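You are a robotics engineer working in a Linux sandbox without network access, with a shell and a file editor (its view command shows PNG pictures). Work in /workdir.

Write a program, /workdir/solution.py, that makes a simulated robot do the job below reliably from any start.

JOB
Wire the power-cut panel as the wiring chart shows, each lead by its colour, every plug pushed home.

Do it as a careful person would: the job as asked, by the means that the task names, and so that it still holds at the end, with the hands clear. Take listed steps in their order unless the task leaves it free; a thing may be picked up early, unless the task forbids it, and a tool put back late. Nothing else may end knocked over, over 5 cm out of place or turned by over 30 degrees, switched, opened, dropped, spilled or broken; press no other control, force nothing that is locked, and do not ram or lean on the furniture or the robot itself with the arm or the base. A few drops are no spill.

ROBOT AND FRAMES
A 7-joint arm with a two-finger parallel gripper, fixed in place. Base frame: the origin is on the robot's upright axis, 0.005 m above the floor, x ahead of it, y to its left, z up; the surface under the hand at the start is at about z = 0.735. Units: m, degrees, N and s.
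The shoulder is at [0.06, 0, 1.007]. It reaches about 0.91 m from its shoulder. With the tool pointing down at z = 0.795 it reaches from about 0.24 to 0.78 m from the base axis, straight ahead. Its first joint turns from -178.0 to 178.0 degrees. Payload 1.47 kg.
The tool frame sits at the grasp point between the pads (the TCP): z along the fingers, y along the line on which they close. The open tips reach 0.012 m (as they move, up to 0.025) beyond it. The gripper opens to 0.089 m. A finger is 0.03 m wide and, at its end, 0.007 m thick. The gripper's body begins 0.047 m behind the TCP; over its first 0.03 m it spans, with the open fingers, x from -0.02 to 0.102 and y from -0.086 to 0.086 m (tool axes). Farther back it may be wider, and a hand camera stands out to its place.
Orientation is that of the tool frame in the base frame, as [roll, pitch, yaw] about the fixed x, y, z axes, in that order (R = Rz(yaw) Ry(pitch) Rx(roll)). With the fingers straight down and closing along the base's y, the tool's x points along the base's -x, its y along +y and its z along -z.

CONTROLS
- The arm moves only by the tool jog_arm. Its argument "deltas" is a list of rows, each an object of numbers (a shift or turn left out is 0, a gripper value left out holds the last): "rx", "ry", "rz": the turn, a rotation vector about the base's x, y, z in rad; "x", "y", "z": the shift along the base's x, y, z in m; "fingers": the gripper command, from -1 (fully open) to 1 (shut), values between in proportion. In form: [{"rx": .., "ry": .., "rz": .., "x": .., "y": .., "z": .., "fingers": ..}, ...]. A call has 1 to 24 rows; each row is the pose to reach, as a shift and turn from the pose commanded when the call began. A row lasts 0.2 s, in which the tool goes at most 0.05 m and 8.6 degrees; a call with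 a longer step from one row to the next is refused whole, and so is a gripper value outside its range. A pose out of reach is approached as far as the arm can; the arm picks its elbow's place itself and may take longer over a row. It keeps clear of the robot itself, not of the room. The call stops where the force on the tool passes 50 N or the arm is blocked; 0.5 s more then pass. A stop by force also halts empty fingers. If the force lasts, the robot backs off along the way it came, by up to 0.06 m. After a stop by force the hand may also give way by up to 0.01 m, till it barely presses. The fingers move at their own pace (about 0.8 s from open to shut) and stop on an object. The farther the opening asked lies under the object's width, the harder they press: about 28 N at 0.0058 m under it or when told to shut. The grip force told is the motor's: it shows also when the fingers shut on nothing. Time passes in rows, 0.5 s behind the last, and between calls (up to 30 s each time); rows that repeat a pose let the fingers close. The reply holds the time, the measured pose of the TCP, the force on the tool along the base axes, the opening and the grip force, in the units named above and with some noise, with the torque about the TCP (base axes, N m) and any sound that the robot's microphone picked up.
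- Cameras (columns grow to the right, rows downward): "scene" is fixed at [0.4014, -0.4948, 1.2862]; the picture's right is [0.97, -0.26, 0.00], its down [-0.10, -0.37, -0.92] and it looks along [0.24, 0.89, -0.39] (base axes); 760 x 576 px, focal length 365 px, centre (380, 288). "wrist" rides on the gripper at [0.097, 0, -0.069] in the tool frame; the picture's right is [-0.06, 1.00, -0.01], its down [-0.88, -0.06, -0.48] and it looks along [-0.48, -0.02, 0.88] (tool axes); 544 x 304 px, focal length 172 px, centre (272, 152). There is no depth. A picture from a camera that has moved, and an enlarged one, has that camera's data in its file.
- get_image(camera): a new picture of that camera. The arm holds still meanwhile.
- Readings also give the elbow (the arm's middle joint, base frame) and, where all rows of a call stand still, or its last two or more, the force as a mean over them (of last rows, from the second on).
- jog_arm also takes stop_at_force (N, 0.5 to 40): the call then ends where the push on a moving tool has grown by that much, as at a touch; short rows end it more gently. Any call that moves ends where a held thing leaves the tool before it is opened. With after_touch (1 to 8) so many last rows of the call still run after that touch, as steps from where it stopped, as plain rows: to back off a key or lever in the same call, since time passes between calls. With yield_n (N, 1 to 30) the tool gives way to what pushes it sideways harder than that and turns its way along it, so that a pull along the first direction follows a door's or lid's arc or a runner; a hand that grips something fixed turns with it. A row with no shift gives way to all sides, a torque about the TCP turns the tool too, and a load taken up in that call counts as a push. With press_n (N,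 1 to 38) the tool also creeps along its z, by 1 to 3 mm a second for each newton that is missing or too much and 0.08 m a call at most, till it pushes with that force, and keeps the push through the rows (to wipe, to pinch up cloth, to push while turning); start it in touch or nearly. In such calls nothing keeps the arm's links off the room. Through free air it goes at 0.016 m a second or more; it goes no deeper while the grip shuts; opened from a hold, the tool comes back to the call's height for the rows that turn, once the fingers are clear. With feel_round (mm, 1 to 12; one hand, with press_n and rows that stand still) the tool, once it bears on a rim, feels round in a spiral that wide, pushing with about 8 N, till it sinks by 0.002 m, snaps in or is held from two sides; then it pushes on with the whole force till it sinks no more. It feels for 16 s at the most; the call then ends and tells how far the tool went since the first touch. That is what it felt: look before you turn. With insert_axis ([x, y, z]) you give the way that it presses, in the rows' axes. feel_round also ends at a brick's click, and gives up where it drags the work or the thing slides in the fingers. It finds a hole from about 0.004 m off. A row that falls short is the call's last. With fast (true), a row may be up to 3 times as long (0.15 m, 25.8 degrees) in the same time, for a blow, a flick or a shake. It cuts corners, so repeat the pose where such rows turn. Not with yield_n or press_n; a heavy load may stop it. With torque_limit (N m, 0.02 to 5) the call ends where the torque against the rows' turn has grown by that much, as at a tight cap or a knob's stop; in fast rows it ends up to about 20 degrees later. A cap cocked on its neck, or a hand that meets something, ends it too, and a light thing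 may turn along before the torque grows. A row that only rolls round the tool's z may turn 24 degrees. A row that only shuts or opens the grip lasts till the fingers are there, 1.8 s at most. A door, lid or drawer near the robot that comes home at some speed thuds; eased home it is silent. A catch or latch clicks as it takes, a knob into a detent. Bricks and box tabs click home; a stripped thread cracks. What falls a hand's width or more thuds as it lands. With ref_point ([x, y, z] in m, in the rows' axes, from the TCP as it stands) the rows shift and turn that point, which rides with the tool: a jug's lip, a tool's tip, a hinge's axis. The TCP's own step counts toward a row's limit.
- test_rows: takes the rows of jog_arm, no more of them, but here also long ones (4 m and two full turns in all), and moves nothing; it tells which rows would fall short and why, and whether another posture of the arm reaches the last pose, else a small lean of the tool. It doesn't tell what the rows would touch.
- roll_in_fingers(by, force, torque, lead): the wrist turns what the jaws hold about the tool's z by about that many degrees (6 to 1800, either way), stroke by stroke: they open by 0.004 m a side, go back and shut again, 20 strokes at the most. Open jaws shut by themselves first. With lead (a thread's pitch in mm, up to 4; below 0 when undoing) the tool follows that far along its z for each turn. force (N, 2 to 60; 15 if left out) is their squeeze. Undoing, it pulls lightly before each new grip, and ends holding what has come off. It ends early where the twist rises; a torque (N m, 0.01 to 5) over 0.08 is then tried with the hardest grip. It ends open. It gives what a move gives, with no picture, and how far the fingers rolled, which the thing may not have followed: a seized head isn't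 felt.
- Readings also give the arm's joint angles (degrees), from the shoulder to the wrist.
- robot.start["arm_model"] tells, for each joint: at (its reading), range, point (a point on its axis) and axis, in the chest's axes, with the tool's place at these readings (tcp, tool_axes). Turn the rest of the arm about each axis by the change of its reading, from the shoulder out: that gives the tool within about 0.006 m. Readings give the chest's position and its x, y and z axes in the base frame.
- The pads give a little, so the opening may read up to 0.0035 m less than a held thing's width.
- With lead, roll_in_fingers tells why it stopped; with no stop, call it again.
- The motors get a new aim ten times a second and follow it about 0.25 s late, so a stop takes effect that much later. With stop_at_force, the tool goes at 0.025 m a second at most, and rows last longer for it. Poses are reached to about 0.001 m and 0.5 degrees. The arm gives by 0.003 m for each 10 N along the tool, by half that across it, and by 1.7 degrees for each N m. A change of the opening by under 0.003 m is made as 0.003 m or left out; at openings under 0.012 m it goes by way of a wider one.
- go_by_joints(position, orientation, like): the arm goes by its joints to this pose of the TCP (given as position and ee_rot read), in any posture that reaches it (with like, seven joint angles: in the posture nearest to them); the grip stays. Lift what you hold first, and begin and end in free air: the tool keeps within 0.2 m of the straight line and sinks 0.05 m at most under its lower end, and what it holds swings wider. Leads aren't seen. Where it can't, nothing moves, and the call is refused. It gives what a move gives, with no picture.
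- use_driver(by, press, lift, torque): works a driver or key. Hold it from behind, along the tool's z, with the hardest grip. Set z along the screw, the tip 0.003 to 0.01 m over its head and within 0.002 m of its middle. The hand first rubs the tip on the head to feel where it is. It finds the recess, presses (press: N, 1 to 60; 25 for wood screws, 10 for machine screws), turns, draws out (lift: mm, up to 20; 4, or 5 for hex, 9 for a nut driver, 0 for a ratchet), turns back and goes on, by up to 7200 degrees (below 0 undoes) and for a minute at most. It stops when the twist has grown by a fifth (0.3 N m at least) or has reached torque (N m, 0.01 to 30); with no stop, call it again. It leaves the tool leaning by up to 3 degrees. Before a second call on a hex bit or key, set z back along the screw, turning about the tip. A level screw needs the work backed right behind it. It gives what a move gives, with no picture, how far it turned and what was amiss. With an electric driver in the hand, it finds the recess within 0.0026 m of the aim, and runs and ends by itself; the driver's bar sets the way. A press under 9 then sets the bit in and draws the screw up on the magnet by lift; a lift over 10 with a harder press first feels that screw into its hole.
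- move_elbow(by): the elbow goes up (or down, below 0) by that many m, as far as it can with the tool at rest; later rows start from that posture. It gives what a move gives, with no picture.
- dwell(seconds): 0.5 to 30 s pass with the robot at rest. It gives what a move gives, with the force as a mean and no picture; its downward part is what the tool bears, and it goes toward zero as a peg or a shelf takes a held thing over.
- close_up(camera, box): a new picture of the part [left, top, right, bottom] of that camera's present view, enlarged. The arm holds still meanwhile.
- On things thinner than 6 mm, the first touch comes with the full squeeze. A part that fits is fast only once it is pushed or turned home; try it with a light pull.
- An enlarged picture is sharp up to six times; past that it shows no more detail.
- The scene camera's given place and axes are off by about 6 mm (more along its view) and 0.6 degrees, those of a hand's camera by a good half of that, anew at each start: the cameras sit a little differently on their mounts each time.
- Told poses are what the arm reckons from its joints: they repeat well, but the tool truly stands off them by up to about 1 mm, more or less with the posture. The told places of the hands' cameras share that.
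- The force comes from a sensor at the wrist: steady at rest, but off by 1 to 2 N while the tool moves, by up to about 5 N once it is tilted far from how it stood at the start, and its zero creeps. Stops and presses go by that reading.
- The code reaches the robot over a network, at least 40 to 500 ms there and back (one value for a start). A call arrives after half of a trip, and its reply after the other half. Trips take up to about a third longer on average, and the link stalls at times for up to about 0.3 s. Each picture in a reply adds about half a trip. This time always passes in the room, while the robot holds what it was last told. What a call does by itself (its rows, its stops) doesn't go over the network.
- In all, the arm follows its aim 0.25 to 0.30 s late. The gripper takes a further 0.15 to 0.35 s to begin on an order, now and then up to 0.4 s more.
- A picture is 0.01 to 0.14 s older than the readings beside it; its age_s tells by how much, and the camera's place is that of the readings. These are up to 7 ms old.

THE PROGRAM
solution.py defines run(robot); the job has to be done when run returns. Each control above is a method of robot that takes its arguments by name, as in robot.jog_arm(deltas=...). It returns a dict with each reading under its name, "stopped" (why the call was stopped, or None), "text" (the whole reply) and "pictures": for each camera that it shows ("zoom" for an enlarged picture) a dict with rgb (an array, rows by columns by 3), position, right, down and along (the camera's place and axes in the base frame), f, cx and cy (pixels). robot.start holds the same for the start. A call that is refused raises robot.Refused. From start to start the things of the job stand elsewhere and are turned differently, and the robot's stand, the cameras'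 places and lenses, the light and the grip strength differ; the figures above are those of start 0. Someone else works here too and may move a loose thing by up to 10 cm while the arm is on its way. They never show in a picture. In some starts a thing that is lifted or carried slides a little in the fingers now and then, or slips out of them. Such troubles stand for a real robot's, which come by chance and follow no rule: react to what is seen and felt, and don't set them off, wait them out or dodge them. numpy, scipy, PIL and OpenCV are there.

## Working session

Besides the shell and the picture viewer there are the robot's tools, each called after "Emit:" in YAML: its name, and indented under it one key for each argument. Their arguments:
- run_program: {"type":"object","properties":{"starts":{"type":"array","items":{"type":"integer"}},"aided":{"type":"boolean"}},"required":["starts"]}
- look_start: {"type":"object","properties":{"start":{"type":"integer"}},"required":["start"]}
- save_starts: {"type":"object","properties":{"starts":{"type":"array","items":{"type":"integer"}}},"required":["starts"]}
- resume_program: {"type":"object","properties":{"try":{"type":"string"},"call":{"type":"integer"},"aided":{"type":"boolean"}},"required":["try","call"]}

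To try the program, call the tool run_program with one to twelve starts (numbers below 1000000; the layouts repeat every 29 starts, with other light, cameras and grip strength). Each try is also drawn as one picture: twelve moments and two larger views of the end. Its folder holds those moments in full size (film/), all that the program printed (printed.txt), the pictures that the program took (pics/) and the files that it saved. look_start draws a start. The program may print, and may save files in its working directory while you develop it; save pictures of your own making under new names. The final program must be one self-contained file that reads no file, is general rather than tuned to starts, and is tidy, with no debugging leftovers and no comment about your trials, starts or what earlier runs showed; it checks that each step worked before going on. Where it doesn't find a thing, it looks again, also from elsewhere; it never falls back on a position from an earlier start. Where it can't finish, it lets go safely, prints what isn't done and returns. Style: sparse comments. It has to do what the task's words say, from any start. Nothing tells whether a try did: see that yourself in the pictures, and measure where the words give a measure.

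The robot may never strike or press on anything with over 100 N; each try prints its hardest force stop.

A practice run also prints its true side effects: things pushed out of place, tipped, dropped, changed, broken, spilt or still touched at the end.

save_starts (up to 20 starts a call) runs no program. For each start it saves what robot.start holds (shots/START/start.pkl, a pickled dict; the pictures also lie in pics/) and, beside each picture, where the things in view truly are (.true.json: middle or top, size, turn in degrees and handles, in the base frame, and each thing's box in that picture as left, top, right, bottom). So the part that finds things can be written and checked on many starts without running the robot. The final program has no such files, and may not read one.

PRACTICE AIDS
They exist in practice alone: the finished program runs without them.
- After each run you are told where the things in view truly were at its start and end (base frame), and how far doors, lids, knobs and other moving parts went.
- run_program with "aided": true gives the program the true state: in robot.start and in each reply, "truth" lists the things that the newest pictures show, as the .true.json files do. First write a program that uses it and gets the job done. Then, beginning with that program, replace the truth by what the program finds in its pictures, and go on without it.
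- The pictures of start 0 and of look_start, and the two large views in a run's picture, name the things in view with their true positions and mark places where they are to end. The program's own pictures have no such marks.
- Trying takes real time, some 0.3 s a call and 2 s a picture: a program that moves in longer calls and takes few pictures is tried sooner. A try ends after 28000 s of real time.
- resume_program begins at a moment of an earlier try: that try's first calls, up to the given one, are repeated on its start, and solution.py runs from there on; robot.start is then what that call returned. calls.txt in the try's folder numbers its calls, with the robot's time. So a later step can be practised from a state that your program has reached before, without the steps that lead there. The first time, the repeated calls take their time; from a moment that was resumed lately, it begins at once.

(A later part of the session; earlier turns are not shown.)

View /workdir/runs/022_start3/v.png

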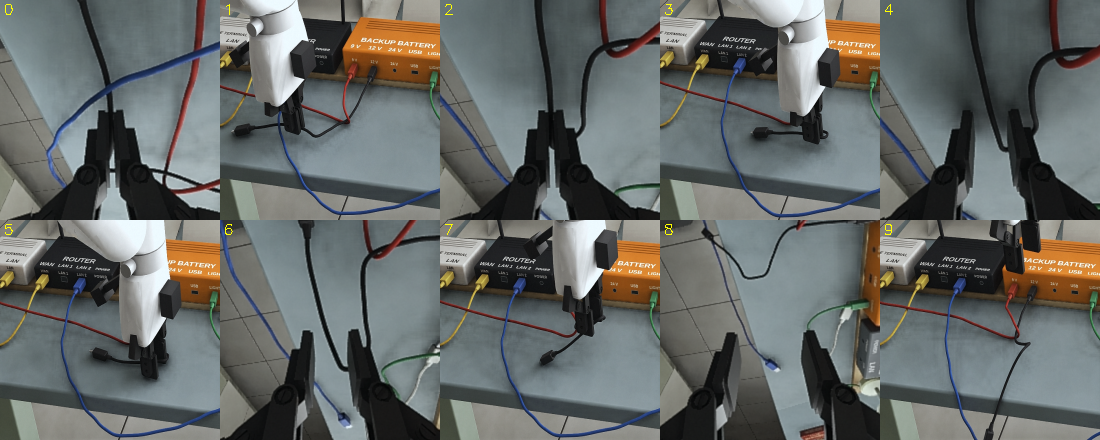

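```bash
cd /workdir && cat src/a_base.py src/b_panel.py
```

```text
"""Wires the power-cut panel: six leads, each plug pushed home in the socket that the chart names.

Once the panel is found, all work is done in its frame: x along the row of sockets, y into the
devices, z up from the table, with the origin under the leftmost socket.
"""
from collections import namedtuple
from itertools import product
from operator import itemgetter

import cv2
import numpy as np
from scipy import ndimage, sparse
from scipy.optimize import least_squares
from scipy.spatial.distance import cdist
from scipy.spatial.transform import Rotation

MM = 0.001
X, Y, Z = np.eye(3)
SURFACE = 0.735
FULL_OPENING = 0.0888

Kind = namedtuple("Kind", "width height tip rim")
BARREL = Kind(12 * MM, 12 * MM, 10 * MM, (7.2 * MM, 7.2 * MM))
LAN = Kind(15 * MM, 13 * MM, 13 * MM, (14 * MM, 10.2 * MM))
USB = Kind(17 * MM, 10 * MM, 9 * MM, (14 * MM, 6.3 * MM))
BODY = 28 * MM

# The sockets from left to right, with their kind and nominal distance from the first.
SOCKETS = {
    "terminal POWER": (BARREL, 0.0), "terminal LAN": (LAN, 0.050),
    "router WAN": (LAN, 0.131), "router LAN 1": (LAN, 0.174), "router LAN 2": (LAN, 0.216),
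    "router POWER": (BARREL, 0.259),
    "battery 9 V": (BARREL, 0.334), "battery 12 V": (BARREL, 0.377), "battery 24 V": (BARREL, 0.420),
    "battery USB": (USB, 0.463), "battery LIGHT": (BARREL, 0.506),
    "phone POWER": (BARREL, 0.592), "phone LAN": (LAN, 0.648),
}
CHART = {
    "red": ("terminal POWER", "battery 9 V"),
    "black": ("router POWER", "battery 12 V"),
    "yellow": ("terminal LAN", "router WAN"),
    "blue": ("router LAN 2", "phone LAN"),
    "white": ("battery USB", "phone POWER"),
    "green": ("battery LIGHT",),
}
COLOUR = {socket: colour for colour, sockets in CHART.items() for socket in sockets}
SOCKET_HEIGHT = 0.0345
# The strip of table before the panel.
STRIP = np.array([[-0.075, -0.2], [0.88, -0.004]])


class GiveUp(Exception):
    pass


def heading(yaw):
    return np.array([np.cos(np.radians(yaw)), np.sin(np.radians(yaw)), 0.0])


def wrap(angle):
    return (angle + 180) % 360 - 180


def bearing(vector):
    return 90 + wrap(np.degrees(np.arctan2(vector[1], vector[0])) - 90)


def turned(yaw, pitch=0.0, roll=0.0):
    """Axes whose x has this heading and rises by pitch."""
    return Rotation.from_euler("ZYX", [yaw, -pitch, roll], degrees=True).as_matrix()


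def hand_axes(yaw, lean, roll=0.0):
    """Fingers down and leaning toward the heading, with the camera on that side."""
    return turned(yaw, 0, roll) @ turned(0, lean, 180)


def lattice(origin, across, columns, along, rows):
    return origin + columns[None, :, None] * across + rows[:, None, None] * along


class View:
    """A picture with its camera."""

    def __init__(self, picture):
        self.rgb = np.asarray(picture["rgb"], np.float32)
        self.pos = np.array(picture["position"], float)
        self.axes = Rotation.from_matrix(np.transpose([picture[k] for k in ("right", "down", "along")])).as_matrix()
        self.f = picture["f"]
        self.centre = np.array([picture["cx"], picture["cy"]]) - 0.5

    def correct(self, error):
        self.pos = self.pos + self.axes @ error[:3]
        self.axes = self.axes @ Rotation.from_rotvec(error[3:]).as_matrix()
        return self

    def reframe(self, origin, axes):
        self.pos, self.axes = axes.T @ (self.pos - origin), axes.T @ self.axes
        return self

    def project(self, points):
        local = (points - self.pos) @ self.axes
        return self.centre + self.f * local[..., :2] / np.maximum(local[..., 2:], 1e-3)

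    def sample(self, points, image=None):
        """The image at a 2-D array of points; NaN outside the picture."""
        pixels = np.clip(self.project(points), -9, 9999).astype(np.float32)
        return cv2.remap(self.rgb if image is None else image, pixels, None, cv2.INTER_LINEAR,
                         borderMode=cv2.BORDER_CONSTANT, borderValue=(np.nan,) * 4)


class Arm:
    """The robot's moves, readings and wrist pictures, in a frame of our choice."""

    def __init__(self, robot):
        self.robot = robot
        self.reply = robot.start
        self.origin, self.frame = np.zeros(3), np.eye(3)
        self.camera = View(robot.start["pictures"]["wrist"]).reframe(self.pos, self.axes)
        self.camera_error = np.zeros(6)
        self.popped = False
        self.reframe(SURFACE * Z)

    def reframe(self, origin, yaw=0.0):
        self.origin, self.frame = self.origin + self.frame @ origin, self.frame @ turned(yaw)

    @property
    def pos(self):
        return self.frame.T @ (self.reply["position"] - self.origin)

    @property
    def axes(self):
        return self.frame.T @ Rotation.from_euler("xyz", self.reply["ee_rot"], degrees=True).as_matrix()

    @property
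    def shoulder(self):
        return self.frame.T @ (self.reply["chest position"] + np.array(self.robot.start["arm_model"]["point"][0]) - self.origin)

    @property
    def force(self):
        return self.frame.T @ self.reply.get("mean force", self.reply["wrist_force"])

    @property
    def torque(self):
        return self.frame.T @ self.reply["torque"]

    @property
    def opening(self):
        return self.reply["opening"]

    @property
    def angles(self):
        """Yaw (-90 to 270, so that the wrist never winds past the robot), lean and roll."""
        yaw, roll, lean = Rotation.from_matrix(self.axes @ turned(0, 0, 180)).as_euler("ZXY", degrees=True)
        return np.array([90 + wrap(yaw - 90), -lean, roll])

    def heard(self, sound):
        return any(line.startswith("heard") and sound in line for line in self.reply["text"].splitlines())

    def jog(self, steps, opening=None, **options):
        """Runs rows given as (shift, turn) six-vectors; tells whether they ran to their end."""
        rows = []
        for step in steps:
            values = np.r_[self.frame @ step[:3], self.frame @ step[3:]]
            rows.append(dict(zip(("x", "y", "z", "rx", "ry", "rz"), map(float, values))))
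            if opening is not None:
                rows[-1]["fingers"] = float(np.clip(1 - 2 * opening / FULL_OPENING, -1, 1))
        self.reply = self.robot.jog_arm(deltas=rows, **options)
        self.popped |= self.heard("pop")
        return not self.reply["stopped"]

    def shift(self, by, step=0.03, settle=0, **options):
        count = int(np.clip(np.ceil(np.linalg.norm(by) / step), 1, 24 - settle))
        return self.jog([np.r_[by * min(1, (i + 1) / count), 0, 0, 0] for i in range(count + settle)], **options)

    def fingers(self, opening):
        self.shift(np.zeros(3), settle=4, opening=opening)

    def move(self, pos, yaw, lean, roll=0.0, step=0.04, settle=0, **options):
        start, angles = self.pos, self.angles
        swing = np.array([90 + wrap(yaw - 90), lean, roll]) - angles
        count = int(max(np.linalg.norm(pos - start) / step, np.linalg.norm(swing) / 7)) + 1
        parts = np.minimum(1, np.arange(1, count + settle + 1) / count)
        for chunk in np.array_split(parts, (len(parts) + 23) // 24):
            here, axes = self.pos, self.axes
            steps = [np.r_[start + part * (pos - start) - here,
                           Rotation.from_matrix(hand_axes(*(angles + part * swing)) @ axes.T).as_rotvec()]
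                     for part in chunk]
            if not self.jog(steps, **options) or np.linalg.norm(here + steps[-1][:3] - self.pos) > 8 * MM:
                return False
        return True

    def go_to(self, pos, yaw, lean, roll=0.0):
        """Goes to a pose in free air in the plain posture, with the elbow up."""
        axes, outward = self.frame @ hand_axes(yaw, lean, roll), bearing(pos - self.shoulder)
        posture = np.array([wrap(outward + bearing(self.frame[:, 0])), 0, 0, 110, 0, 50, outward - 90 - wrap(yaw - 90)])
        try:
            self.reply = self.robot.go_by_joints(
                position=(self.origin + self.frame @ pos).tolist(), like=posture.tolist(),
                orientation=Rotation.from_matrix(axes).as_euler("xyz", degrees=True).tolist())
        except self.robot.Refused:
            self.move(pos, yaw, lean, roll, settle=1)

    def camera_to(self, pos, yaw, lean):
        self.go_to(pos - hand_axes(yaw, lean) @ self.camera.pos, yaw, lean)

    def look(self, at=None, zoom=1.0):
        if at is None:
            picture = self.robot.get_image(camera="wrist")["pictures"]["wrist"]
        else:
            size = np.array(self.camera.rgb.shape[1::-1])
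            half = size / (2 * zoom)
            middle = np.clip(self.camera.project(self.axes.T @ (at - self.pos)), half, size - half)
            box = np.r_[middle - half, middle + half].tolist()
            picture = self.robot.close_up(camera="wrist", box=box)["pictures"]["zoom"]
        return View(picture).correct(self.camera_error).reframe(self.origin, self.frame)

    def zoom_for(self, span, distance):
        return float(np.clip(self.camera.rgb.shape[1] * distance / (span * self.camera.f), 1, 6))


# ---------------------------------------------------------------- the panel

def spot_panel(view, yaws):
    """Best match of the row white - black - warm-coloured - grey that faces the base: score, origin, yaw."""
    cell = 0.005
    red, least, grey = view.rgb[..., 0], view.rgb[..., 1:].min(2), view.rgb.mean(2)
    warm = np.clip(((red - least) / (red + 25) - 0.15) / 0.25, 0, 1) * (red > view.rgb[..., 1])
    image = np.dstack([warm, np.log(grey + 15)]).astype(np.float32)
    columns, rows = np.arange(-0.9, 0.9, cell), np.arange(0.25, 1.05, cell)
    best = (-1.0, None, None)
    for yaw in yaws:
        points = lattice(0.06 * Z, heading(yaw), columns, heading(yaw + 90), rows)
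        top = view.sample(points, image)
        seen = np.isfinite(top[..., 0]).astype(np.float32)
        top = np.dstack([np.nan_to_num(top), seen])

        def patch(x, y, length, depth):
            mean = cv2.blur(top, (int(length / cell) | 1, int(depth / cell) | 1), borderType=cv2.BORDER_CONSTANT)
            mean = np.roll(mean, (-round(y / cell), -round(x / cell)), (0, 1))
            return np.where(mean[..., 2:] > 0.5, mean[..., :2] / np.maximum(mean[..., 2:], 0.5), np.nan)

        terminal, router = patch(0.025, 0.04, 0.10, 0.07), patch(0.195, 0.05, 0.17, 0.09)
        battery, phone = patch(0.42, 0.05, 0.22, 0.10), patch(0.62, 0.05, 0.11, 0.09)
        around = (patch(0.42, -0.04, 0.22, 0.05) + np.nan_to_num(patch(0.42, 0.135, 0.22, 0.05))) / 2
        colour = battery[..., 0] - (router[..., 0] + phone[..., 0] + around[..., 0]) / 2
        shade = np.clip(terminal[..., 1] - router[..., 1], 0, 1.5)
        score = np.nan_to_num(colour * shade)
        if score.max() > best[0]:
            best = (score.max(), points.reshape(-1, 3)[score.argmax()] * [1, 1, 0], yaw)
    return best


def edge_heading(view, middle, yaw):
    """The heading near yaw along which the panel's long edges run."""
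    def sharpness(angle):
        points = lattice(middle + 0.05 * Z, heading(angle), np.arange(-0.33, 0.33, 0.003),
                         heading(angle + 90), np.arange(-0.05, 0.1, 0.001))
        return (np.nansum(np.diff(np.log(view.sample(points) + 15), axis=0), axis=1) ** 2).sum()

    return max(yaw + np.arange(-14, 14, 0.25), key=sharpness)


def panel_guesses(arm):
    """Rough places of the panel, each confirmed from above; the hand looks round if the first fails."""
    def views():
        yield View(arm.robot.start["pictures"]["scene"]).reframe(arm.origin, arm.frame)
        first = np.degrees(np.arctan2(*arm.robot.start["position"][1::-1]))
        for turn in (0, 40, 80, -40):
            arm.go_to(0.42 * heading(first + turn) + 0.33 * Z, first + turn, 15)
            yield arm.look()

    for view in views():
        score, origin, yaw = spot_panel(view, np.arange(-180, 180, 4.0))
        if score > 0.3:
            arm.go_to(origin + turned(yaw) @ [0.33, -0.12, 0.3], yaw + 90, 28)
            above = arm.look()
            _, origin, yaw = spot_panel(above, yaw + np.arange(-24, 24, 2.0))
            score, origin, yaw = spot_panel(above, [edge_heading(above, origin + 0.33 * heading(yaw), yaw)])
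            if score > 0.5:
                yield origin, yaw


def scan_panel(arm):
    """Pictures of the print and the sockets, with the hand turned three ways."""
    views = []
    stations = np.linspace(0.03, 0.62, 6)
    arm.fingers(0.014)
    for yaw, lean, places in ((5, 22, stations), (90, 25, (0.46, 0.2)), (175, 3, stations)):
        for x in places:
            arm.camera_to(np.array([x, -0.13, 0.195]) + 0.055 * heading(yaw), yaw, lean)
            views.append(arm.look(np.array([x, 0.012, 0.045]), arm.zoom_for(0.34, 0.16)))
    return views


def match_print(views):
    """Features on the devices' tops that two views share: the views' numbers and the rays in each."""
    cell, sift, found = 0.5 * MM, cv2.SIFT_create(contrastThreshold=0.02), []
    corner = np.array([-0.06, 0.075, 0.057])
    points = lattice(corner, X, np.arange(0, 0.78, cell), -Y, np.arange(0, 0.11, cell))
    for view in views:
        grey = view.sample(points).mean(2)
        inside = cv2.erode(np.isfinite(grey).astype(np.uint8), np.ones((15, 15)))
        keys, looks = sift.detectAndCompute(np.nan_to_num(grey).astype(np.uint8), inside)
        places = corner + (np.reshape([key.pt for key in keys], (-1, 2)) - 0.25) @ [X, -Y] * cell
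        found.append((places, looks, (places - view.pos) @ view.axes))
    pairs, rays = [], []
    for i, (places, looks, ray) in enumerate(found):
        for j, (places2, looks2, ray2) in enumerate(found[:i]):
            if min(len(places), len(places2)) < 2:
                continue
            good = [m for m, second in cv2.BFMatcher().knnMatch(looks, looks2, 2)
                    if m.distance < 0.7 * second.distance
                    and np.linalg.norm(places[m.queryIdx] - places2[m.trainIdx]) < 0.04]
            for m in sorted(good, key=lambda m: m.distance)[:40] if len(good) > 11 else []:
                pairs.append((i, j))
                rays.append((ray[m.queryIdx], ray2[m.trainIdx]))
    return np.array(pairs), np.array(rays)


def calibrate(views):
    """Finds how the camera truly sits on the hand and corrects the views. Gives that error and the print's points."""
    pairs, rays = match_print(views)
    if len(pairs) < 150:
        return None, None
    places, axes = np.array([v.pos for v in views]), np.array([v.axes for v in views])
    spread = np.r_[[4 * MM] * 3, [0.007] * 3, [0.25 * MM] * places.size]

    def meet(unknown):
        error = unknown * spread
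        eyes = (places + axes @ error[:3] + error[6:].reshape(-1, 3))[pairs]
        lines = np.einsum("nkij,nkj->nki", (axes @ Rotation.from_rotvec(error[3:6]).as_matrix())[pairs], rays)
        normal, base = np.cross(lines[:, 0], lines[:, 1]), eyes[:, 1] - eyes[:, 0]
        size = np.linalg.norm(normal, axis=1)
        reach = (np.cross(base, lines[:, 1]) * normal).sum(1) / size ** 2
        return (base * normal).sum(1) / size, eyes[:, 0] + reach[:, None] * lines[:, 0]

    unknown = np.zeros(len(spread))
    for noise in (3 * MM, 0.8 * MM, 0.25 * MM):
        unknown = least_squares(lambda u: np.r_[np.arctan(meet(u)[0] / noise), u], unknown, max_nfev=40).x
    error, (miss, points) = unknown * spread, meet(unknown)
    for view, sag in zip(views, error[6:].reshape(-1, 3)):
        view.correct(error[:6]).pos += sag
    return error[:6], points[abs(miss) < 0.3 * MM]


def rim_strength(face, kind, cell):
    """How much the face, a log-brightness picture, looks like a dark hole in a light rim on all four sides."""
    half = np.array(kind.rim) / 2
    x, z = np.meshgrid(*[np.arange(-n, n + 1) * cell for n in (half / cell).astype(int) + 5])
    if kind is BARREL:
        outside, upright = np.hypot(x, z) - half[0], abs(x) > abs(z)
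    else:
        outside, upright = np.maximum(abs(x) - half[0], abs(z) - half[1]), abs(x) - half[0] > abs(z) - half[1]
    rim, hole = np.exp(-(outside / (0.45 * MM)) ** 2), np.exp(-((outside + 1.3 * MM) / (0.45 * MM)) ** 2)
    sides = [upright & (x < 0), upright & (x > 0), ~upright & (z < 0), ~upright & (z > 0)]
    steps = [cv2.filter2D(face, -1, rim * side / rim[side].sum() - hole * side / hole[side].sum()) for side in sides]
    return np.prod(np.maximum(steps, 0), 0) ** 0.25


def nearest_point(eyes, through):
    """The point nearest to all these lines, and how far each passes from it."""
    lines = (through - eyes) / np.linalg.norm(through - eyes, axis=1)[:, None]
    across = np.eye(3) - lines[:, :, None] * lines[:, None]
    point = np.linalg.solve(across.sum(0), np.einsum("nij,nj->i", across, eyes))
    return point, np.linalg.norm(np.einsum("nij,nj->ni", across, point - eyes), axis=1)


def find_sockets(views, print_points):
    """Triangulates the sockets that at least two views show."""
    cell = 0.25 * MM
    top = np.median(print_points[print_points[:, 0] < 0.27, 2])
    front = np.percentile(print_points[print_points[:, 2] > top - 2 * MM, 1], 5) - 8 * MM
    points = lattice(np.array([0, front, top - 0.0185]), X, np.arange(-0.06, 0.72, cell), Z, np.arange(-0.016, 0.016, cell))
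    maps = {kind: [] for kind in (BARREL, LAN, USB)}
    for view in views:
        face = np.log(view.sample(points).mean(2) + 20)
        inside = cv2.erode(np.isfinite(face).astype(np.uint8), np.ones((49, 69)), borderValue=0)
        for kind in maps:
            maps[kind].append(inside * rim_strength(np.nan_to_num(face), kind, cell))
    xs = points[0, :, 0]
    along = {kind: ndimage.gaussian_filter1d(np.max(maps[kind], axis=(0, 1)) ** 2, 3 * MM / cell) for kind in maps}
    fits = [(shift, scale) for shift in np.arange(-0.04, 0.04, MM) for scale in np.arange(0.93, 1.07, 0.004)]
    shift, scale = max(fits, key=lambda f: sum(np.interp(f[0] + f[1] * x, xs, along[kind]) ** 0.5
                                               for kind, x in SOCKETS.values()))
    sockets = {}
    for name, (kind, x) in SOCKETS.items():
        window = abs(xs - shift - scale * x) < 0.012
        peaks = np.array([m[:, window].max() for m in maps[kind]])
        spots = np.array([points[:, window].reshape(-1, 3)[m[:, window].argmax()] for m in maps[kind]])
        use = list(np.flatnonzero(peaks > max(0.03, 0.3 * peaks.max())))
        while len(use) > 1 and name not in sockets:
            point, miss = nearest_point(np.array([views[i].pos for i in use]), spots[use])
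            if miss.max() < 0.7 * MM:
                sockets[name] = point
            use.pop(miss.argmax())
    return sockets


def fit_row(found):
    """All sockets on the straight row through those found: its origin, its yaw, and their places from there."""
    nominal = np.array([[1, SOCKETS[name][1]] for name in found])
    places = np.array(list(found.values()))
    line = least_squares(lambda u: (nominal @ u.reshape(2, 3) - places).ravel(),
                         np.linalg.lstsq(nominal, places, rcond=None)[0].ravel(), loss="cauchy", f_scale=0.3 * MM)
    origin, along = line.x.reshape(2, 3)
    yaw = np.degrees(np.arctan2(along[1], along[0]))
    sockets = {}
    for name, (_, x) in SOCKETS.items():
        sockets[name] = x * along @ turned(yaw)
        off = (found.get(name, origin + x * along) - origin) @ turned(yaw) - sockets[name]
        if np.linalg.norm(off[1:]) < MM:
            sockets[name] += off[0] * X
    return origin, yaw, sockets


def locate_panel(arm):
    """Puts the arm in the panel's frame and gives the places of the sockets."""
    for origin, yaw in panel_guesses(arm):
        room = arm.origin, arm.frame
        arm.reframe(origin, yaw)
        views = scan_panel(arm)
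        error, print_points = calibrate(views)
        found = {} if error is None else find_sockets(views, print_points)
        if len(found) > len(SOCKETS) / 2:
            origin, yaw, sockets = fit_row(found)
            arm.camera_error = error
            arm.reframe(origin - SOCKET_HEIGHT * Z, yaw)
            return {name: place + SOCKET_HEIGHT * Z for name, place in sockets.items()}
        arm.shift(0.15 * Z)
        arm.origin, arm.frame = room
    raise GiveUp("the panel was not found")
```

```bash
cd /workdir && cat src/c_leads.py src/d_hand.py
```

```text
# ---------------------------------------------------------------- the leads

Plug = namedtuple("Plug", "colour pos yaw width score")
# Each colour against the table: its hue, the hue's leeway, and its strength.
TINTS = {"red": (6, 25, 0.65), "yellow": (48, 25, 0.65), "green": (125, 40, 0.3), "blue": (-137, 40, 0.4)}


def ramp(value, low, high):
    return np.clip((value - low) / (high - low), 0, 1)


def on_table(points, margin=0.0):
    return ((points[..., :2] > STRIP[0] + margin) & (points[..., :2] < STRIP[1] - margin)).all(-1)


def colour_masks(contrast):
    """How much each pixel looks like each lead, from 0 to 1."""
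    def scaled(amount, strength, low, high):
        return ramp(amount / np.maximum(strength, ndimage.maximum_filter(cv2.blur(amount, (7, 7)), 21)), low, high)

    light = contrast.mean(2)
    chroma = contrast @ np.exp(2j * np.pi * np.arange(3) / 3)
    plain = ramp(abs(chroma), 0.32, 0.22)
    masks = {"white": plain * ramp(light, 0.05, 0.22), "black": scaled(-plain * light, 0.85, 0.58, 0.82)}
    for colour, (hue, leeway, strength) in TINTS.items():
        off = abs(wrap(np.angle(chroma, deg=True) - hue))
        masks[colour] = scaled(abs(chroma) * ramp(off, leeway, 0.65 * leeway), strength, 0.35, 0.8)
    return masks


def against_table(view, points):
    """The view's log ratio to the bare table, whose shading is followed smoothly."""
    log = np.log(view.sample(points) + 12)
    coarse, where = np.nan_to_num(log[::4, ::4]), points[::4, ::4]
    bare = coarse.any(2) & on_table(where)
    if not bare.any():
        return np.zeros_like(log)
    table = np.median(coarse[bare], 0)
    for _ in range(3):
        weight = (bare * np.exp(-((coarse - table) ** 2).sum(2) / 0.04))[..., None]
        table = table + (ndimage.gaussian_filter(weight * (coarse - table), (2.5, 9, 0))
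                         / (ndimage.gaussian_filter(weight, (2.5, 9, 0)) + 0.01))
    return np.nan_to_num(log - cv2.resize(table, log.shape[1::-1]))


class TableMap:
    """The leads in a part of the table, seen from above, a millimetre to the cell."""

    def __init__(self, views, low, high, height=8 * MM):
        self.corner = np.array([low[0], low[1], height])
        points = lattice(self.corner, X, np.arange(0, high[0] - low[0], MM), Y, np.arange(0, high[1] - low[1], MM))
        offsets = abs(np.array([points[0, :, 0] - view.pos[0] for view in views]))
        contrast = np.zeros(points.shape)
        for view, offset in zip(views, offsets):
            own = offset == offsets.min(0)
            wider = ndimage.maximum_filter1d(own, 61)
            contrast[:, own] = against_table(view, points[:, wider])[:, own[wider]]
        contrast[points[..., 1] > -2 * MM] = 0
        self.points, self.contrast = points, contrast
        self.bare = cv2.blur(ramp(np.linalg.norm(contrast, axis=2), 0.5, 0.25), (41, 41))
        self.masks = {colour: cv2.GaussianBlur(mask, None, 0.7) for colour, mask in colour_masks(contrast).items()}

    def read(self, mask, poses, along, across):
        """The mask at points given along and across each of the poses (x, y, yaw)."""
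        poses = np.reshape(poses, (-1, 3))
        spots = (poses[:, :1] + 1j * poses[:, 1:2] - complex(*self.corner[:2])
                 + np.exp(1j * np.radians(poses[:, 2:])) * np.add.outer(along, 1j * np.array(across)).ravel()) / MM
        values = ndimage.map_coordinates(mask, [spots.imag, spots.real], order=1)
        return values.reshape(len(poses), len(along), len(across))

    def likeness(self, colour, poses, width):
        """How well a plug's body, with the cord behind it, fits at each pose."""
        def mean(along, across):
            return self.read(self.masks[colour], poses, np.multiply(along, MM), np.multiply(across, MM)).mean((1, 2))

        length, cord = np.linspace(-12, 12, 7), np.arange(18, 32, 4)
        inner, outer = width / 2 / MM - 1.5, width / 2 / MM + 1.5
        corners = [-inner, inner]
        signs = [mean(length, [inner]) - mean(length, [outer]), mean(length, [-inner]) - mean(length, [-outer]),
                 mean([12.5], corners) - mean([16], corners), mean([-12.5], corners) - mean([-16], corners),
                 mean(-cord, [0]) - mean(cord, [0]), ramp(self.read(self.bare, poses, [0], [0]).ravel(), 0.05, 0.3)]
        return np.prod(np.maximum(signs, 0.01), 0) ** 0.2

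    def fit(self, colour, pose, width):
        for size in (2, 1, 1, 0.5, 0.25):
            poses = pose + size * np.mgrid[-1:2, -1:2, -1:2].reshape(3, -1).T * [MM, MM, 3]
            scores = self.likeness(colour, poses, width)
            pose = poses[scores.argmax()]
        return Plug(colour, np.r_[pose[:2], 0], 90 + wrap(pose[2] - 90), width, scores.max())

    def plugs(self, colour):
        """The plugs of a colour, the clearest first."""
        mask = self.masks[colour]
        spots = self.points[::2, ::2][(cv2.blur(mask, (9, 9)) - cv2.blur(mask, (35, 35)))[::2, ::2] > 0.25]
        poses = np.array([(x, y, yaw) for x, y, _ in spots for yaw in range(0, 360, 12)]).reshape(-1, 3)
        widths = {SOCKETS[socket][0].width for socket in CHART[colour]}
        scores = np.max([self.likeness(colour, poses, width) for width in widths], 0)
        found = []
        while len(found) < 5 and (scores > 0.25).any():
            pose = poses[scores.argmax()]
            found.append(max((self.fit(colour, pose, width) for width in widths), key=lambda plug: plug.score))
            scores[np.linalg.norm(poses[:, :2] - pose[:2], axis=1) < 0.02] = 0
        return sorted((plug for plug in found if plug.score > 0.45), key=lambda plug: -plug.score)

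    def follow(self, colour, start, end=None):
        """The way of a cord from one point to another, or else to where it is last seen."""
        own, points = cv2.GaussianBlur(self.masks[colour], None, 1)[::2, ::2], self.points[::2, ::2]
        if colour in ("black", "white"):
            own = own * np.where(on_table(points, -4 * MM) & (points[..., 1] < -0.015), 1, 0.3)
        hidden = 0.35 * np.minimum(1, self.others(colour)[::2, ::2]) * on_table(points, 0.012)
        cost, index = (1 / (np.maximum(own, hidden) ** 2 + 0.02)).ravel(), np.arange(own.size).reshape(own.shape)
        links = [(index[:, :-1], index[:, 1:], 1), (index[:-1], index[1:], 1),
                 (index[:-1, :-1], index[1:, 1:], 1.41), (index[:-1, 1:], index[1:, :-1], 1.41)]
        graph = sum(sparse.csr_matrix((size * (cost[a] + cost[b]).ravel() / 2, (a.ravel(), b.ravel())), (own.size,) * 2)
                    for a, b, size in links)
        points = points.reshape(-1, 3) * [1, 1, 0]
        effort, previous = sparse.csgraph.dijkstra(graph, False, cdist([start], points).argmin(), True)
        if end is None:
            seen = np.flatnonzero(own.ravel() > 0.5)
            seen = np.r_[effort.argmin(), seen[effort[seen].argsort()]]
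            way = [seen[(np.arange(len(seen)) - 0.35 * effort[seen]).argmax()]]
        else:
            way = [cdist([end], points).argmin()]
        while previous[way[-1]] >= 0:
            way.append(previous[way[-1]])
        return points[way[::-1]]

    def others(self, colour):
        return cv2.blur(sum(mask for name, mask in self.masks.items() if name != colour), (3, 3))

    def covered(self, plug):
        """Whether another cord runs over the plug."""
        pose, along, across = [*plug.pos[:2], plug.yaw], np.arange(-26, 32) * MM, np.arange(-9, 10, 3) * MM
        return any(self.read(mask, pose, along, across).max(1).min() > 0.5
                   for colour, mask in self.masks.items() if colour != plug.colour)

    def crowded(self, plug):
        """Whether another cord lies where the fingers come down."""
        beside = np.outer([-1, 1], plug.width / 2 + np.arange(0, 12) * MM).ravel()
        return self.read(self.others(plug.colour), [*plug.pos[:2], plug.yaw], np.arange(-19, 13) * MM, beside).max() > 0.5

    def runs_under(self, path, colour):
        """Which points of a lead's path have a cord of this colour over them."""
        fine = spaced(path, MM)
        over = fine[self.read(self.masks[colour], fine, [0], [0]).ravel() > 0.55]
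        return (cdist(path, over) < LINK).any(1)


def plug_gap(view, socket, place):
    """How far the socket's plug stands out from being home; None if no plug is seen there."""
    kind = SOCKETS[socket][0]
    top = TableMap([view], place - [0.05, 0.065, 0], place + [0.05, 0.01, 0], place[2] + kind.height / 2)
    poses = np.array([(place[0] + x * MM, -y * MM, yaw) for x in range(-4, 5) for y in range(13, 27) for yaw in (82, 90, 98)])
    plug = top.fit(COLOUR[socket], poses[top.likeness(COLOUR[socket], poses, kind.width).argmax()], kind.width)
    return -plug.pos[1] - BODY / 2 - 1.5 * MM if plug.score > 0.35 else None


# ---------------------------------------------------------------- room for the hand

Grip = namedtuple("Grip", "pos yaw lean roll opening")
LEANS = (8, 14, 20, 26, 32)
RELEASE = 0.024


def grip_at(spot, yaw, lean, opening, roll=0.0):
    """The hand over a spot, with its lowest corner at the spot's height and the fingers' toe 12 mm ahead."""
    axes = hand_axes(yaw, lean, roll)
    tips = spot + (0.012 - 0.015 * np.cos(np.radians(lean))) * heading(yaw)
    tips += abs(axes[2]) @ [0.015, opening / 2 + 0.007, 0] * Z
    return Grip(tips - 0.025 * axes[:, 2], 90 + wrap(yaw - 90), lean, roll, opening)


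def block(low, high):
    """Points that fill a box."""
    spans = [np.linspace(a, b, int(np.ceil((b - a) / 0.008)) + 1) for a, b in zip(low, high)]
    return np.stack(np.meshgrid(*spans), -1).reshape(-1, 3)


# The board's edge, the faces of the devices, the handset, and the lamp.
PANEL = np.vstack([block((-0.055, -0.002, 0), (0.805, -0.002, 0.015)), block((-0.037, 0, 0.015), (0.285, 0, 0.052)),
                   block((0.305, 0, 0.015), (0.535, 0, 0.064)), block((0.56, 0, 0.015), (0.68, 0, 0.055)),
                   block((0.56, 0.06, 0.085), (0.68, 0.06, 0.085)), block((0.735, 0.022, 0.09), (0.79, 0.05, 0.12))])


def hand_fits(grip, obstacles, margin=2 * MM):
    ahead, aside, down = ((obstacles - grip.pos) @ hand_axes(*grip[1:4])).T
    up = (0.025 - down) / MM
    side = grip.opening / 2 + MM * np.interp(up, [6, 7, 40, 50, 57, 70], [7, 15, 15, 24, 34, 41])
    front = np.where(up < 68, 0.015, 0.115)
    return not ((up > -1) & (abs(aside) < side + margin) & (ahead > -0.015 - margin) & (ahead < front + margin)).any()


def in_reach(arm, grip):
    shoulder = arm.shoulder - grip.pos
    x, y, z = shoulder @ hand_axes(*grip[1:4])
    outward = np.degrees(np.arctan2(-shoulder[1], -shoulder[0]))
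    return np.hypot(z + 0.247, np.hypot(x, y) - 0.076) < 0.632 and abs(grip.yaw - outward) < 168
```

```bash
cd /workdir && cat src/e_cords.py
```

```text
# ---------------------------------------------------------------- how the cords lie

LINK = 0.01
LAMP = Plug("green", np.array([0.755, 0.02, 0.0]), 110, 0, 1)


def spaced(points, step=LINK):
    run = np.r_[0, np.cumsum(np.linalg.norm(np.diff(points, axis=0), axis=1))]
    marks = np.linspace(0, run[-1], max(8, round(run[-1] / step) + 1))
    return np.transpose([np.interp(marks, run, values) for values in points.T])


def from_plug(socket, path):
    """A lead's path, turned so that it begins at the plug for this socket (or turned back)."""
    return path[::-1] if CHART[COLOUR[socket]].index(socket) else path


def plug_on(socket, path):
    return Plug(COLOUR[socket], path[0], bearing(path[0] - path[2]), SOCKETS[socket][0].width, 0)


def swing(path, pos, turn, fixed, lifted):
    """A cord's path once its first point is carried to pos and turned: a stiff rod that drags on the table."""
    points = path @ [1, 1j, 0]
    size, angles = abs(np.diff(points)).mean(), np.unwrap(np.angle(np.diff(points)))
    count, start, first = len(angles), points[0], angles[0]
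    bend = np.diff(np.eye(count), axis=0) * np.r_[1.7, 0.7, [0.3] * (count - 5), 0.7, 1.7][:, None]
    kinks = 0.75 * bend @ angles
    drag = (ramp(size * np.arange(count), lifted - 0.05, lifted + 0.05) + 0.02) * np.r_[[1] * (count - 3), 4, 4, 4]
    for part in np.r_[np.linspace(0, 1, 9)[1:], 1]:
        head, before = start + part * (complex(*pos[:2]) - start), points[1:]
        weights = np.sqrt(drag)
        for _ in range(2):
            if fixed:
                weights[-2:] = 30
            links = size * np.exp(1j * angles)
            slopes, lag = weights[:, None] * np.tri(count) * 1j * links, weights * (before - head - np.cumsum(links))
            terms = np.vstack([slopes.real, slopes.imag, bend, 10 * np.eye(1, count)])
            wanted = np.r_[lag.real, lag.imag, kinks - bend @ angles, 10 * (first + part * np.radians(turn) - angles[0])]
            angles = angles + np.linalg.solve(terms.T @ terms, terms.T @ wanted)
            points = head + np.r_[0, np.cumsum(size * np.exp(1j * angles))]
            weights = np.sqrt(drag * LINK / (abs(points[1:] - before) + 2 * MM))
    return np.c_[points.real, points.imag, np.zeros(len(points))]


def clearance(path, other):
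    """The distance from the plug at a path's start to another lead."""
    return cdist(path[0] + np.outer([-1, 0, 1, 2], path[0] - path[1]), other).min()


def detour(ends, other, crossings):
    """The extra cord that a lead between two ends needs, on the first one's side, to loop round another lead.

    Each crossing, given by its number on the other lead, slides along that as far as the pull takes it.
    """
    spans = cdist(other, ends)
    extra, worst = spans.sum(1) - np.linalg.norm(ends[0] - ends[1]), 0
    for i in crossings:
        while extra[max(i - 2, 0):i + 3].min() < extra[i]:
            i = max(i - 2, 0) + extra[max(i - 2, 0):i + 3].argmin()
        if spans[i, 0] < spans[i, 1]:
            worst = max(worst, extra[i])
    return worst


def remembered(method):
    def recall(self, *args):
        if (method, args) not in self.memory:
            self.memory[method, args] = method(self, *args)
        return self.memory[method, args]
    return recall


class Layout:
    """Where the plugs and cords lie, as one survey shows them, and what can be done from there."""

    def __init__(self, arm, sockets, filled, views):
        self.arm, self.sockets, self.filled = arm, sockets, frozenset(filled)
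        self.table = TableMap(views, (-0.12, -0.25), (0.91, 0))
        self.loose, self.paths, self.memory = {}, {}, {}
        for colour in CHART:
            self.find_lead(colour)

    def seat(self, socket):
        return Plug(COLOUR[socket], self.sockets[socket] * [1, 1, 0] - BODY / 2 * Y, 90, 0, 1)

    def loose_plugs(self, table, colour):
        seats = [self.seat(socket).pos for socket in CHART[colour] if socket in self.filled]
        return [plug for plug in table.plugs(colour)
                if not any(np.linalg.norm(plug.pos - pos) < 0.025 and abs(plug.yaw % 180 - 90) < 30 for pos in seats)]

    def find_lead(self, colour):
        """Pairs a lead's plugs with its sockets and follows its cord; a hidden plug is taken to be where that ends."""
        table, sockets = self.table, CHART[colour]
        empty = [socket for socket in sockets if socket not in self.filled]
        plugs = [plug for plug in self.loose_plugs(table, colour)[:len(empty)] if plug.score > 0.52] if empty else []
        plugs.sort(key=lambda plug: (-plug.width, plug.pos[0]))
        found = dict(zip(empty[::-1] if len(plugs) == 1 and plugs[0].yaw < 90 else empty, plugs))
        ends = ([found.get(socket) if socket in empty else self.seat(socket) for socket in sockets] + [LAMP])[:2]
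        tails = [end.pos - 0.024 * heading(end.yaw) for end in ends if end]
        if not tails:
            strongest = cv2.blur(table.masks[colour] * on_table(table.points), (7, 7)).argmax()
            tails = [table.follow(colour, table.points.reshape(-1, 3)[strongest])[-1]]
        way = table.follow(colour, *tails)
        if not ends[0] and (ends[1] or way[0, 0] > way[-1, 0]):
            way = way[::-1]
        way = np.vstack([(ends[0].pos if ends[0] else way[0]), way, (ends[1].pos if ends[1] else way[-1])])
        self.paths[colour] = spaced(ndimage.gaussian_filter1d(spaced(way, 2 * MM), 2, axis=0, mode="nearest"))
        for socket in empty:
            self.loose[socket] = found.get(socket) or plug_on(socket, self.path(socket))

    def path(self, socket):
        return from_plug(socket, self.paths[COLOUR[socket]])

    def held_ends(self, colour, done=()):
        return ([socket in self.filled or socket in done for socket in CHART[colour]] + [True])[:2]

    def obstacles(self, spare):
        """Points of the panel and of the plugs but one."""
        parts = [PANEL] + [self.sockets[socket] + block((-0.008, -0.034, 0), (0.008, 0, 0.007)) for socket in self.filled]
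        for socket, plug in self.loose.items():
            if socket != spare:
                half = plug.width / 2
                parts.append(plug.pos + block((-0.014, -half, 0.012), (0.018, half, 0.012)) @ turned(plug.yaw).T)
        return np.vstack(parts)

    def arches(self):
        """Points of the cords where they hang down from the sockets."""
        arches = [self.path(socket)[2:10] for socket in self.filled]
        return np.vstack([PANEL[:0]] + [arch + np.outer(np.linspace(SOCKET_HEIGHT, 0.02, len(arch)), Z) for arch in arches])

    def plug_grip(self, plug, socket, obstacles, height=1.3 * MM):
        """A grip on the plug that also serves at its socket, or None."""
        for lean in LEANS:
            grip = grip_at(plug.pos + height * Z, plug.yaw, lean, plug.width + 7 * MM)
            at_socket = grip_at(self.sockets[socket], 90, lean, 0)
            if in_reach(self.arm, grip) and in_reach(self.arm, at_socket) and hand_fits(grip, obstacles):
                return grip
        return None

    @remembered
    def on_top(self, colour, other):
        """Whether a lead crosses another, and lies over it wherever it does."""
        path = self.paths[colour]
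        return cdist(path, self.paths[other]).min() < LINK / 2 and not self.table.runs_under(path, other).any()

    def wrapping(self, socket, under, other):
        """How badly the lead, running under another at these points, would be wrapped round it once plugged in."""
        ends = [self.seat(end) for end in CHART[COLOUR[socket]]] + [LAMP]
        tails = from_plug(socket, np.array([end.pos - 0.035 * Y for end in ends[:2]]))
        return ramp(detour(tails, other, np.flatnonzero((cdist(other, under) < 0.8 * LINK).any(1))), 0.025, 0.06)

    def pinned(self, socket):
        path = self.path(socket)
        return max((self.wrapping(socket, path[self.table.runs_under(path, colour)], self.paths[colour])
                    for colour in CHART if colour != COLOUR[socket] and any(self.held_ends(colour))), default=0)

    # ---- the order of work

    @remembered
    def shape(self, colour, done):
        """A lead's path once these plugs of it are put in."""
        if not done:
            return self.paths[colour]
        socket = done[-1]
        path = from_plug(socket, self.shape(colour, done[:-1]))
        turn, fixed = 90 - plug_on(socket, path).yaw, any(self.held_ends(colour, done[:-1]))
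        return from_plug(socket, swing(path, self.seat(socket).pos, turn, fixed, 0.25))

    def place_cost(self, socket, path, obstacles, doubt=0.0):
        plug = plug_on(socket, path)
        overhang = np.maximum(STRIP[0] - plug.pos[:2], plug.pos[0] - STRIP[1, 0]).max()
        return (self.plug_grip(plug, socket, obstacles) is None) + 3 * ramp(overhang, -0.025 - doubt, 0.015)

    def tangle_cost(self, socket, path, colour, done=()):
        """How much another lead, with these plugs put in, hinders taking the plug at the path's start."""
        other, held = self.shape(colour, done), sum(self.held_ends(colour, done))
        near = ramp(clearance(path, other), 0.035, 0.01)
        if not done and self.on_top(COLOUR[socket], colour):
            return 0.4 * near
        return (0.4, 0.9, 1.2)[held] * near + (0.3, 2, 2)[held] * self.wrapping(socket, path, other)

    @remembered
    def awkward(self, socket, own):
        path = from_plug(socket, self.shape(COLOUR[socket], own))
        doubling_back = (self.sockets[socket][0] - path[0, 0]) * np.sign(path[-1, 0] - path[0, 0])
        return self.place_cost(socket, path, PANEL) + ramp(doubling_back, 0.12, 0.35)

    @remembered
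    def clash(self, socket, own, colour, done):
        return self.tangle_cost(socket, from_plug(socket, self.shape(COLOUR[socket], own)), colour, done)

    def cost(self, socket, done=frozenset()):
        """The least trouble to the end of the job, if this plug comes next after those."""
        states = {colour: tuple(s for s in CHART[colour] if s in done) for colour in CHART}
        own = states.pop(COLOUR[socket])
        trouble = self.awkward(socket, own) + sum(self.clash(socket, own, *state) for state in states.items())
        return trouble * (1 + 0.02 * len(done)) + self.remaining(done | {socket})

    @remembered
    def remaining(self, done):
        return min((self.cost(socket, done) for socket in self.loose if socket not in done), default=0)

    # ---- laying a plug clear

    def lead_grips(self, socket, tried):
        """A grip on the plug and on each link of its cord where there is one: its risk, the link's number, the grip."""
        plug, path, table = self.loose[socket], self.path(socket), self.table
        others, obstacles, arches = table.others(plug.colour), self.obstacles(socket), self.arches()
        for link in [0, *range(4, len(path) - (12 if any(self.held_ends(plug.colour)) else 5))]:
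            if link == 0:
                spot, yaw, opening = plug.pos + 2 * MM * Z, plug.yaw, plug.width + 6 * MM
                tilts = ((0, 0), (14, 0), (0, 14), (0, -14), (28, 0)) if plug.score else ()
            else:
                spot, yaw, opening = path[link] + 0.5 * MM * Z, bearing(path[link - 1] - path[link + 1]), 0.013
                tilts = ((0, 0), (14, 0), (28, 0)) if on_table(spot, -4 * MM) else ()
            crowd = table.read(others, [*spot[:2], yaw], np.arange(-17, 18, 2) * MM, np.arange(-13, 14, 2) * MM)[0] > 0.45
            options = []
            for (lean, roll), turn in product(tilts, (0, 180)):
                grip = grip_at(spot + 3 * MM * heading(yaw + turn), yaw + turn, lean, opening, roll)
                if in_reach(self.arm, grip) and hand_fits(grip, obstacles):
                    risk = 0.03 * link + 0.01 * (lean + 2 * abs(roll)) + 0.0005 * abs(grip.yaw - 90)
                    risk += 0.5 * crowd.any() + 1.5 * crowd[:, 5:9].any() + 0.7 * (not hand_fits(grip, arches))
                    risk += 0.6 * sum(np.linalg.norm(grip.pos - pos) < 0.015 for pos in tried)
                    options.append((risk, link, grip))
            if options:
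                yield min(options, key=itemgetter(0))

    def clearing_moves(self, socket, link, grip):
        """Where the hand can take a grip on the lead, with the trouble that is left then."""
        colour, path, obstacles, arches = COLOUR[socket], self.path(socket), self.obstacles(socket), self.arches()
        fixed, everything = any(self.held_ends(colour)), np.vstack([obstacles, arches])
        standing = obstacles[obstacles[:, 2] > 0.014]
        held = [self.paths[other] for other in CHART if other != colour and any(self.held_ends(other))]
        for way, distance, turn in product(range(0, 360, 30), (0.03, 0.06, 0.1, 0.15), (0, 35, -35)):
            shift = distance * heading(way)
            sweep = [grip._replace(pos=grip.pos + part * shift, yaw=grip.yaw + part * turn) for part in (0.25, 0.5, 0.75, 1)]
            there = sweep[-1]._replace(opening=RELEASE)
            taut = fixed and np.linalg.norm(path[link] + shift - path[-3]) > (len(path) - link - 5) * LINK
            if (taut or not on_table(there.pos, 0.01) or abs(there.yaw - 90) > 180 or not in_reach(self.arm, there)
                    or not hand_fits(there, obstacles) or not all(hand_fits(pose, standing) for pose in sweep)):
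                continue
            front = (path[:link + 1] - path[link]) @ turned(turn).T + path[link] + shift
            if link > 7:
                front = swing(path[link::-1], front[-1], turn, False, 0.08)[::-1]
            laid = np.vstack([front, swing(path[link:], front[-1], turn, fixed, 0.08)[1:]])
            pushed = max(0, shift @ (path[0] - path[link]))
            cost = 2 * distance + 0.003 * abs(turn) + 300 * pushed + (np.diff(laid, 2, axis=0) ** 2).sum() / 2 / LINK ** 2
            cost += 0.7 * (not all(hand_fits(pose, arches) for pose in sweep)) + 2 * (laid[:-4, 1].max() > 0)
            cost += 2 * (not fixed and not on_table(laid[-1], 0.015))
            cost += sum(cdist(np.linspace(path[link], front[-1], 16)[2:], other).min() < LINK for other in held)
            # A cord that is held at its other end springs part of the way back.
            for result in (laid, laid + (0.35 if fixed else 0.1) * (path - laid)):
                cost += self.place_cost(socket, result, everything, 0.01 + 0.002 * link)
                cost += 0.25 * (ramp(result[0, 1], -0.08, -0.04) + ramp(abs(plug_on(socket, result).yaw - 90), 90, 160))
                cost += 0.6 * sum(self.tangle_cost(socket, result, other) for other in CHART if other != colour)
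            yield cost, there, laid

    def best_clearing(self, socket, tried):
        """The best way to make the plug easier to take: its cost, the grip, and where to take that."""
        links, moves = [], [(np.inf, None, None, None)]
        for risk, link, grip in sorted(self.lead_grips(socket, tried), key=itemgetter(0)):
            if len(links) < 5 and all(abs(link - other) > 3 for other in links):
                links.append(link)
                moves += [(risk + cost, grip, *rest) for cost, *rest in self.clearing_moves(socket, link, grip)]
        return min(moves, key=itemgetter(0))
```

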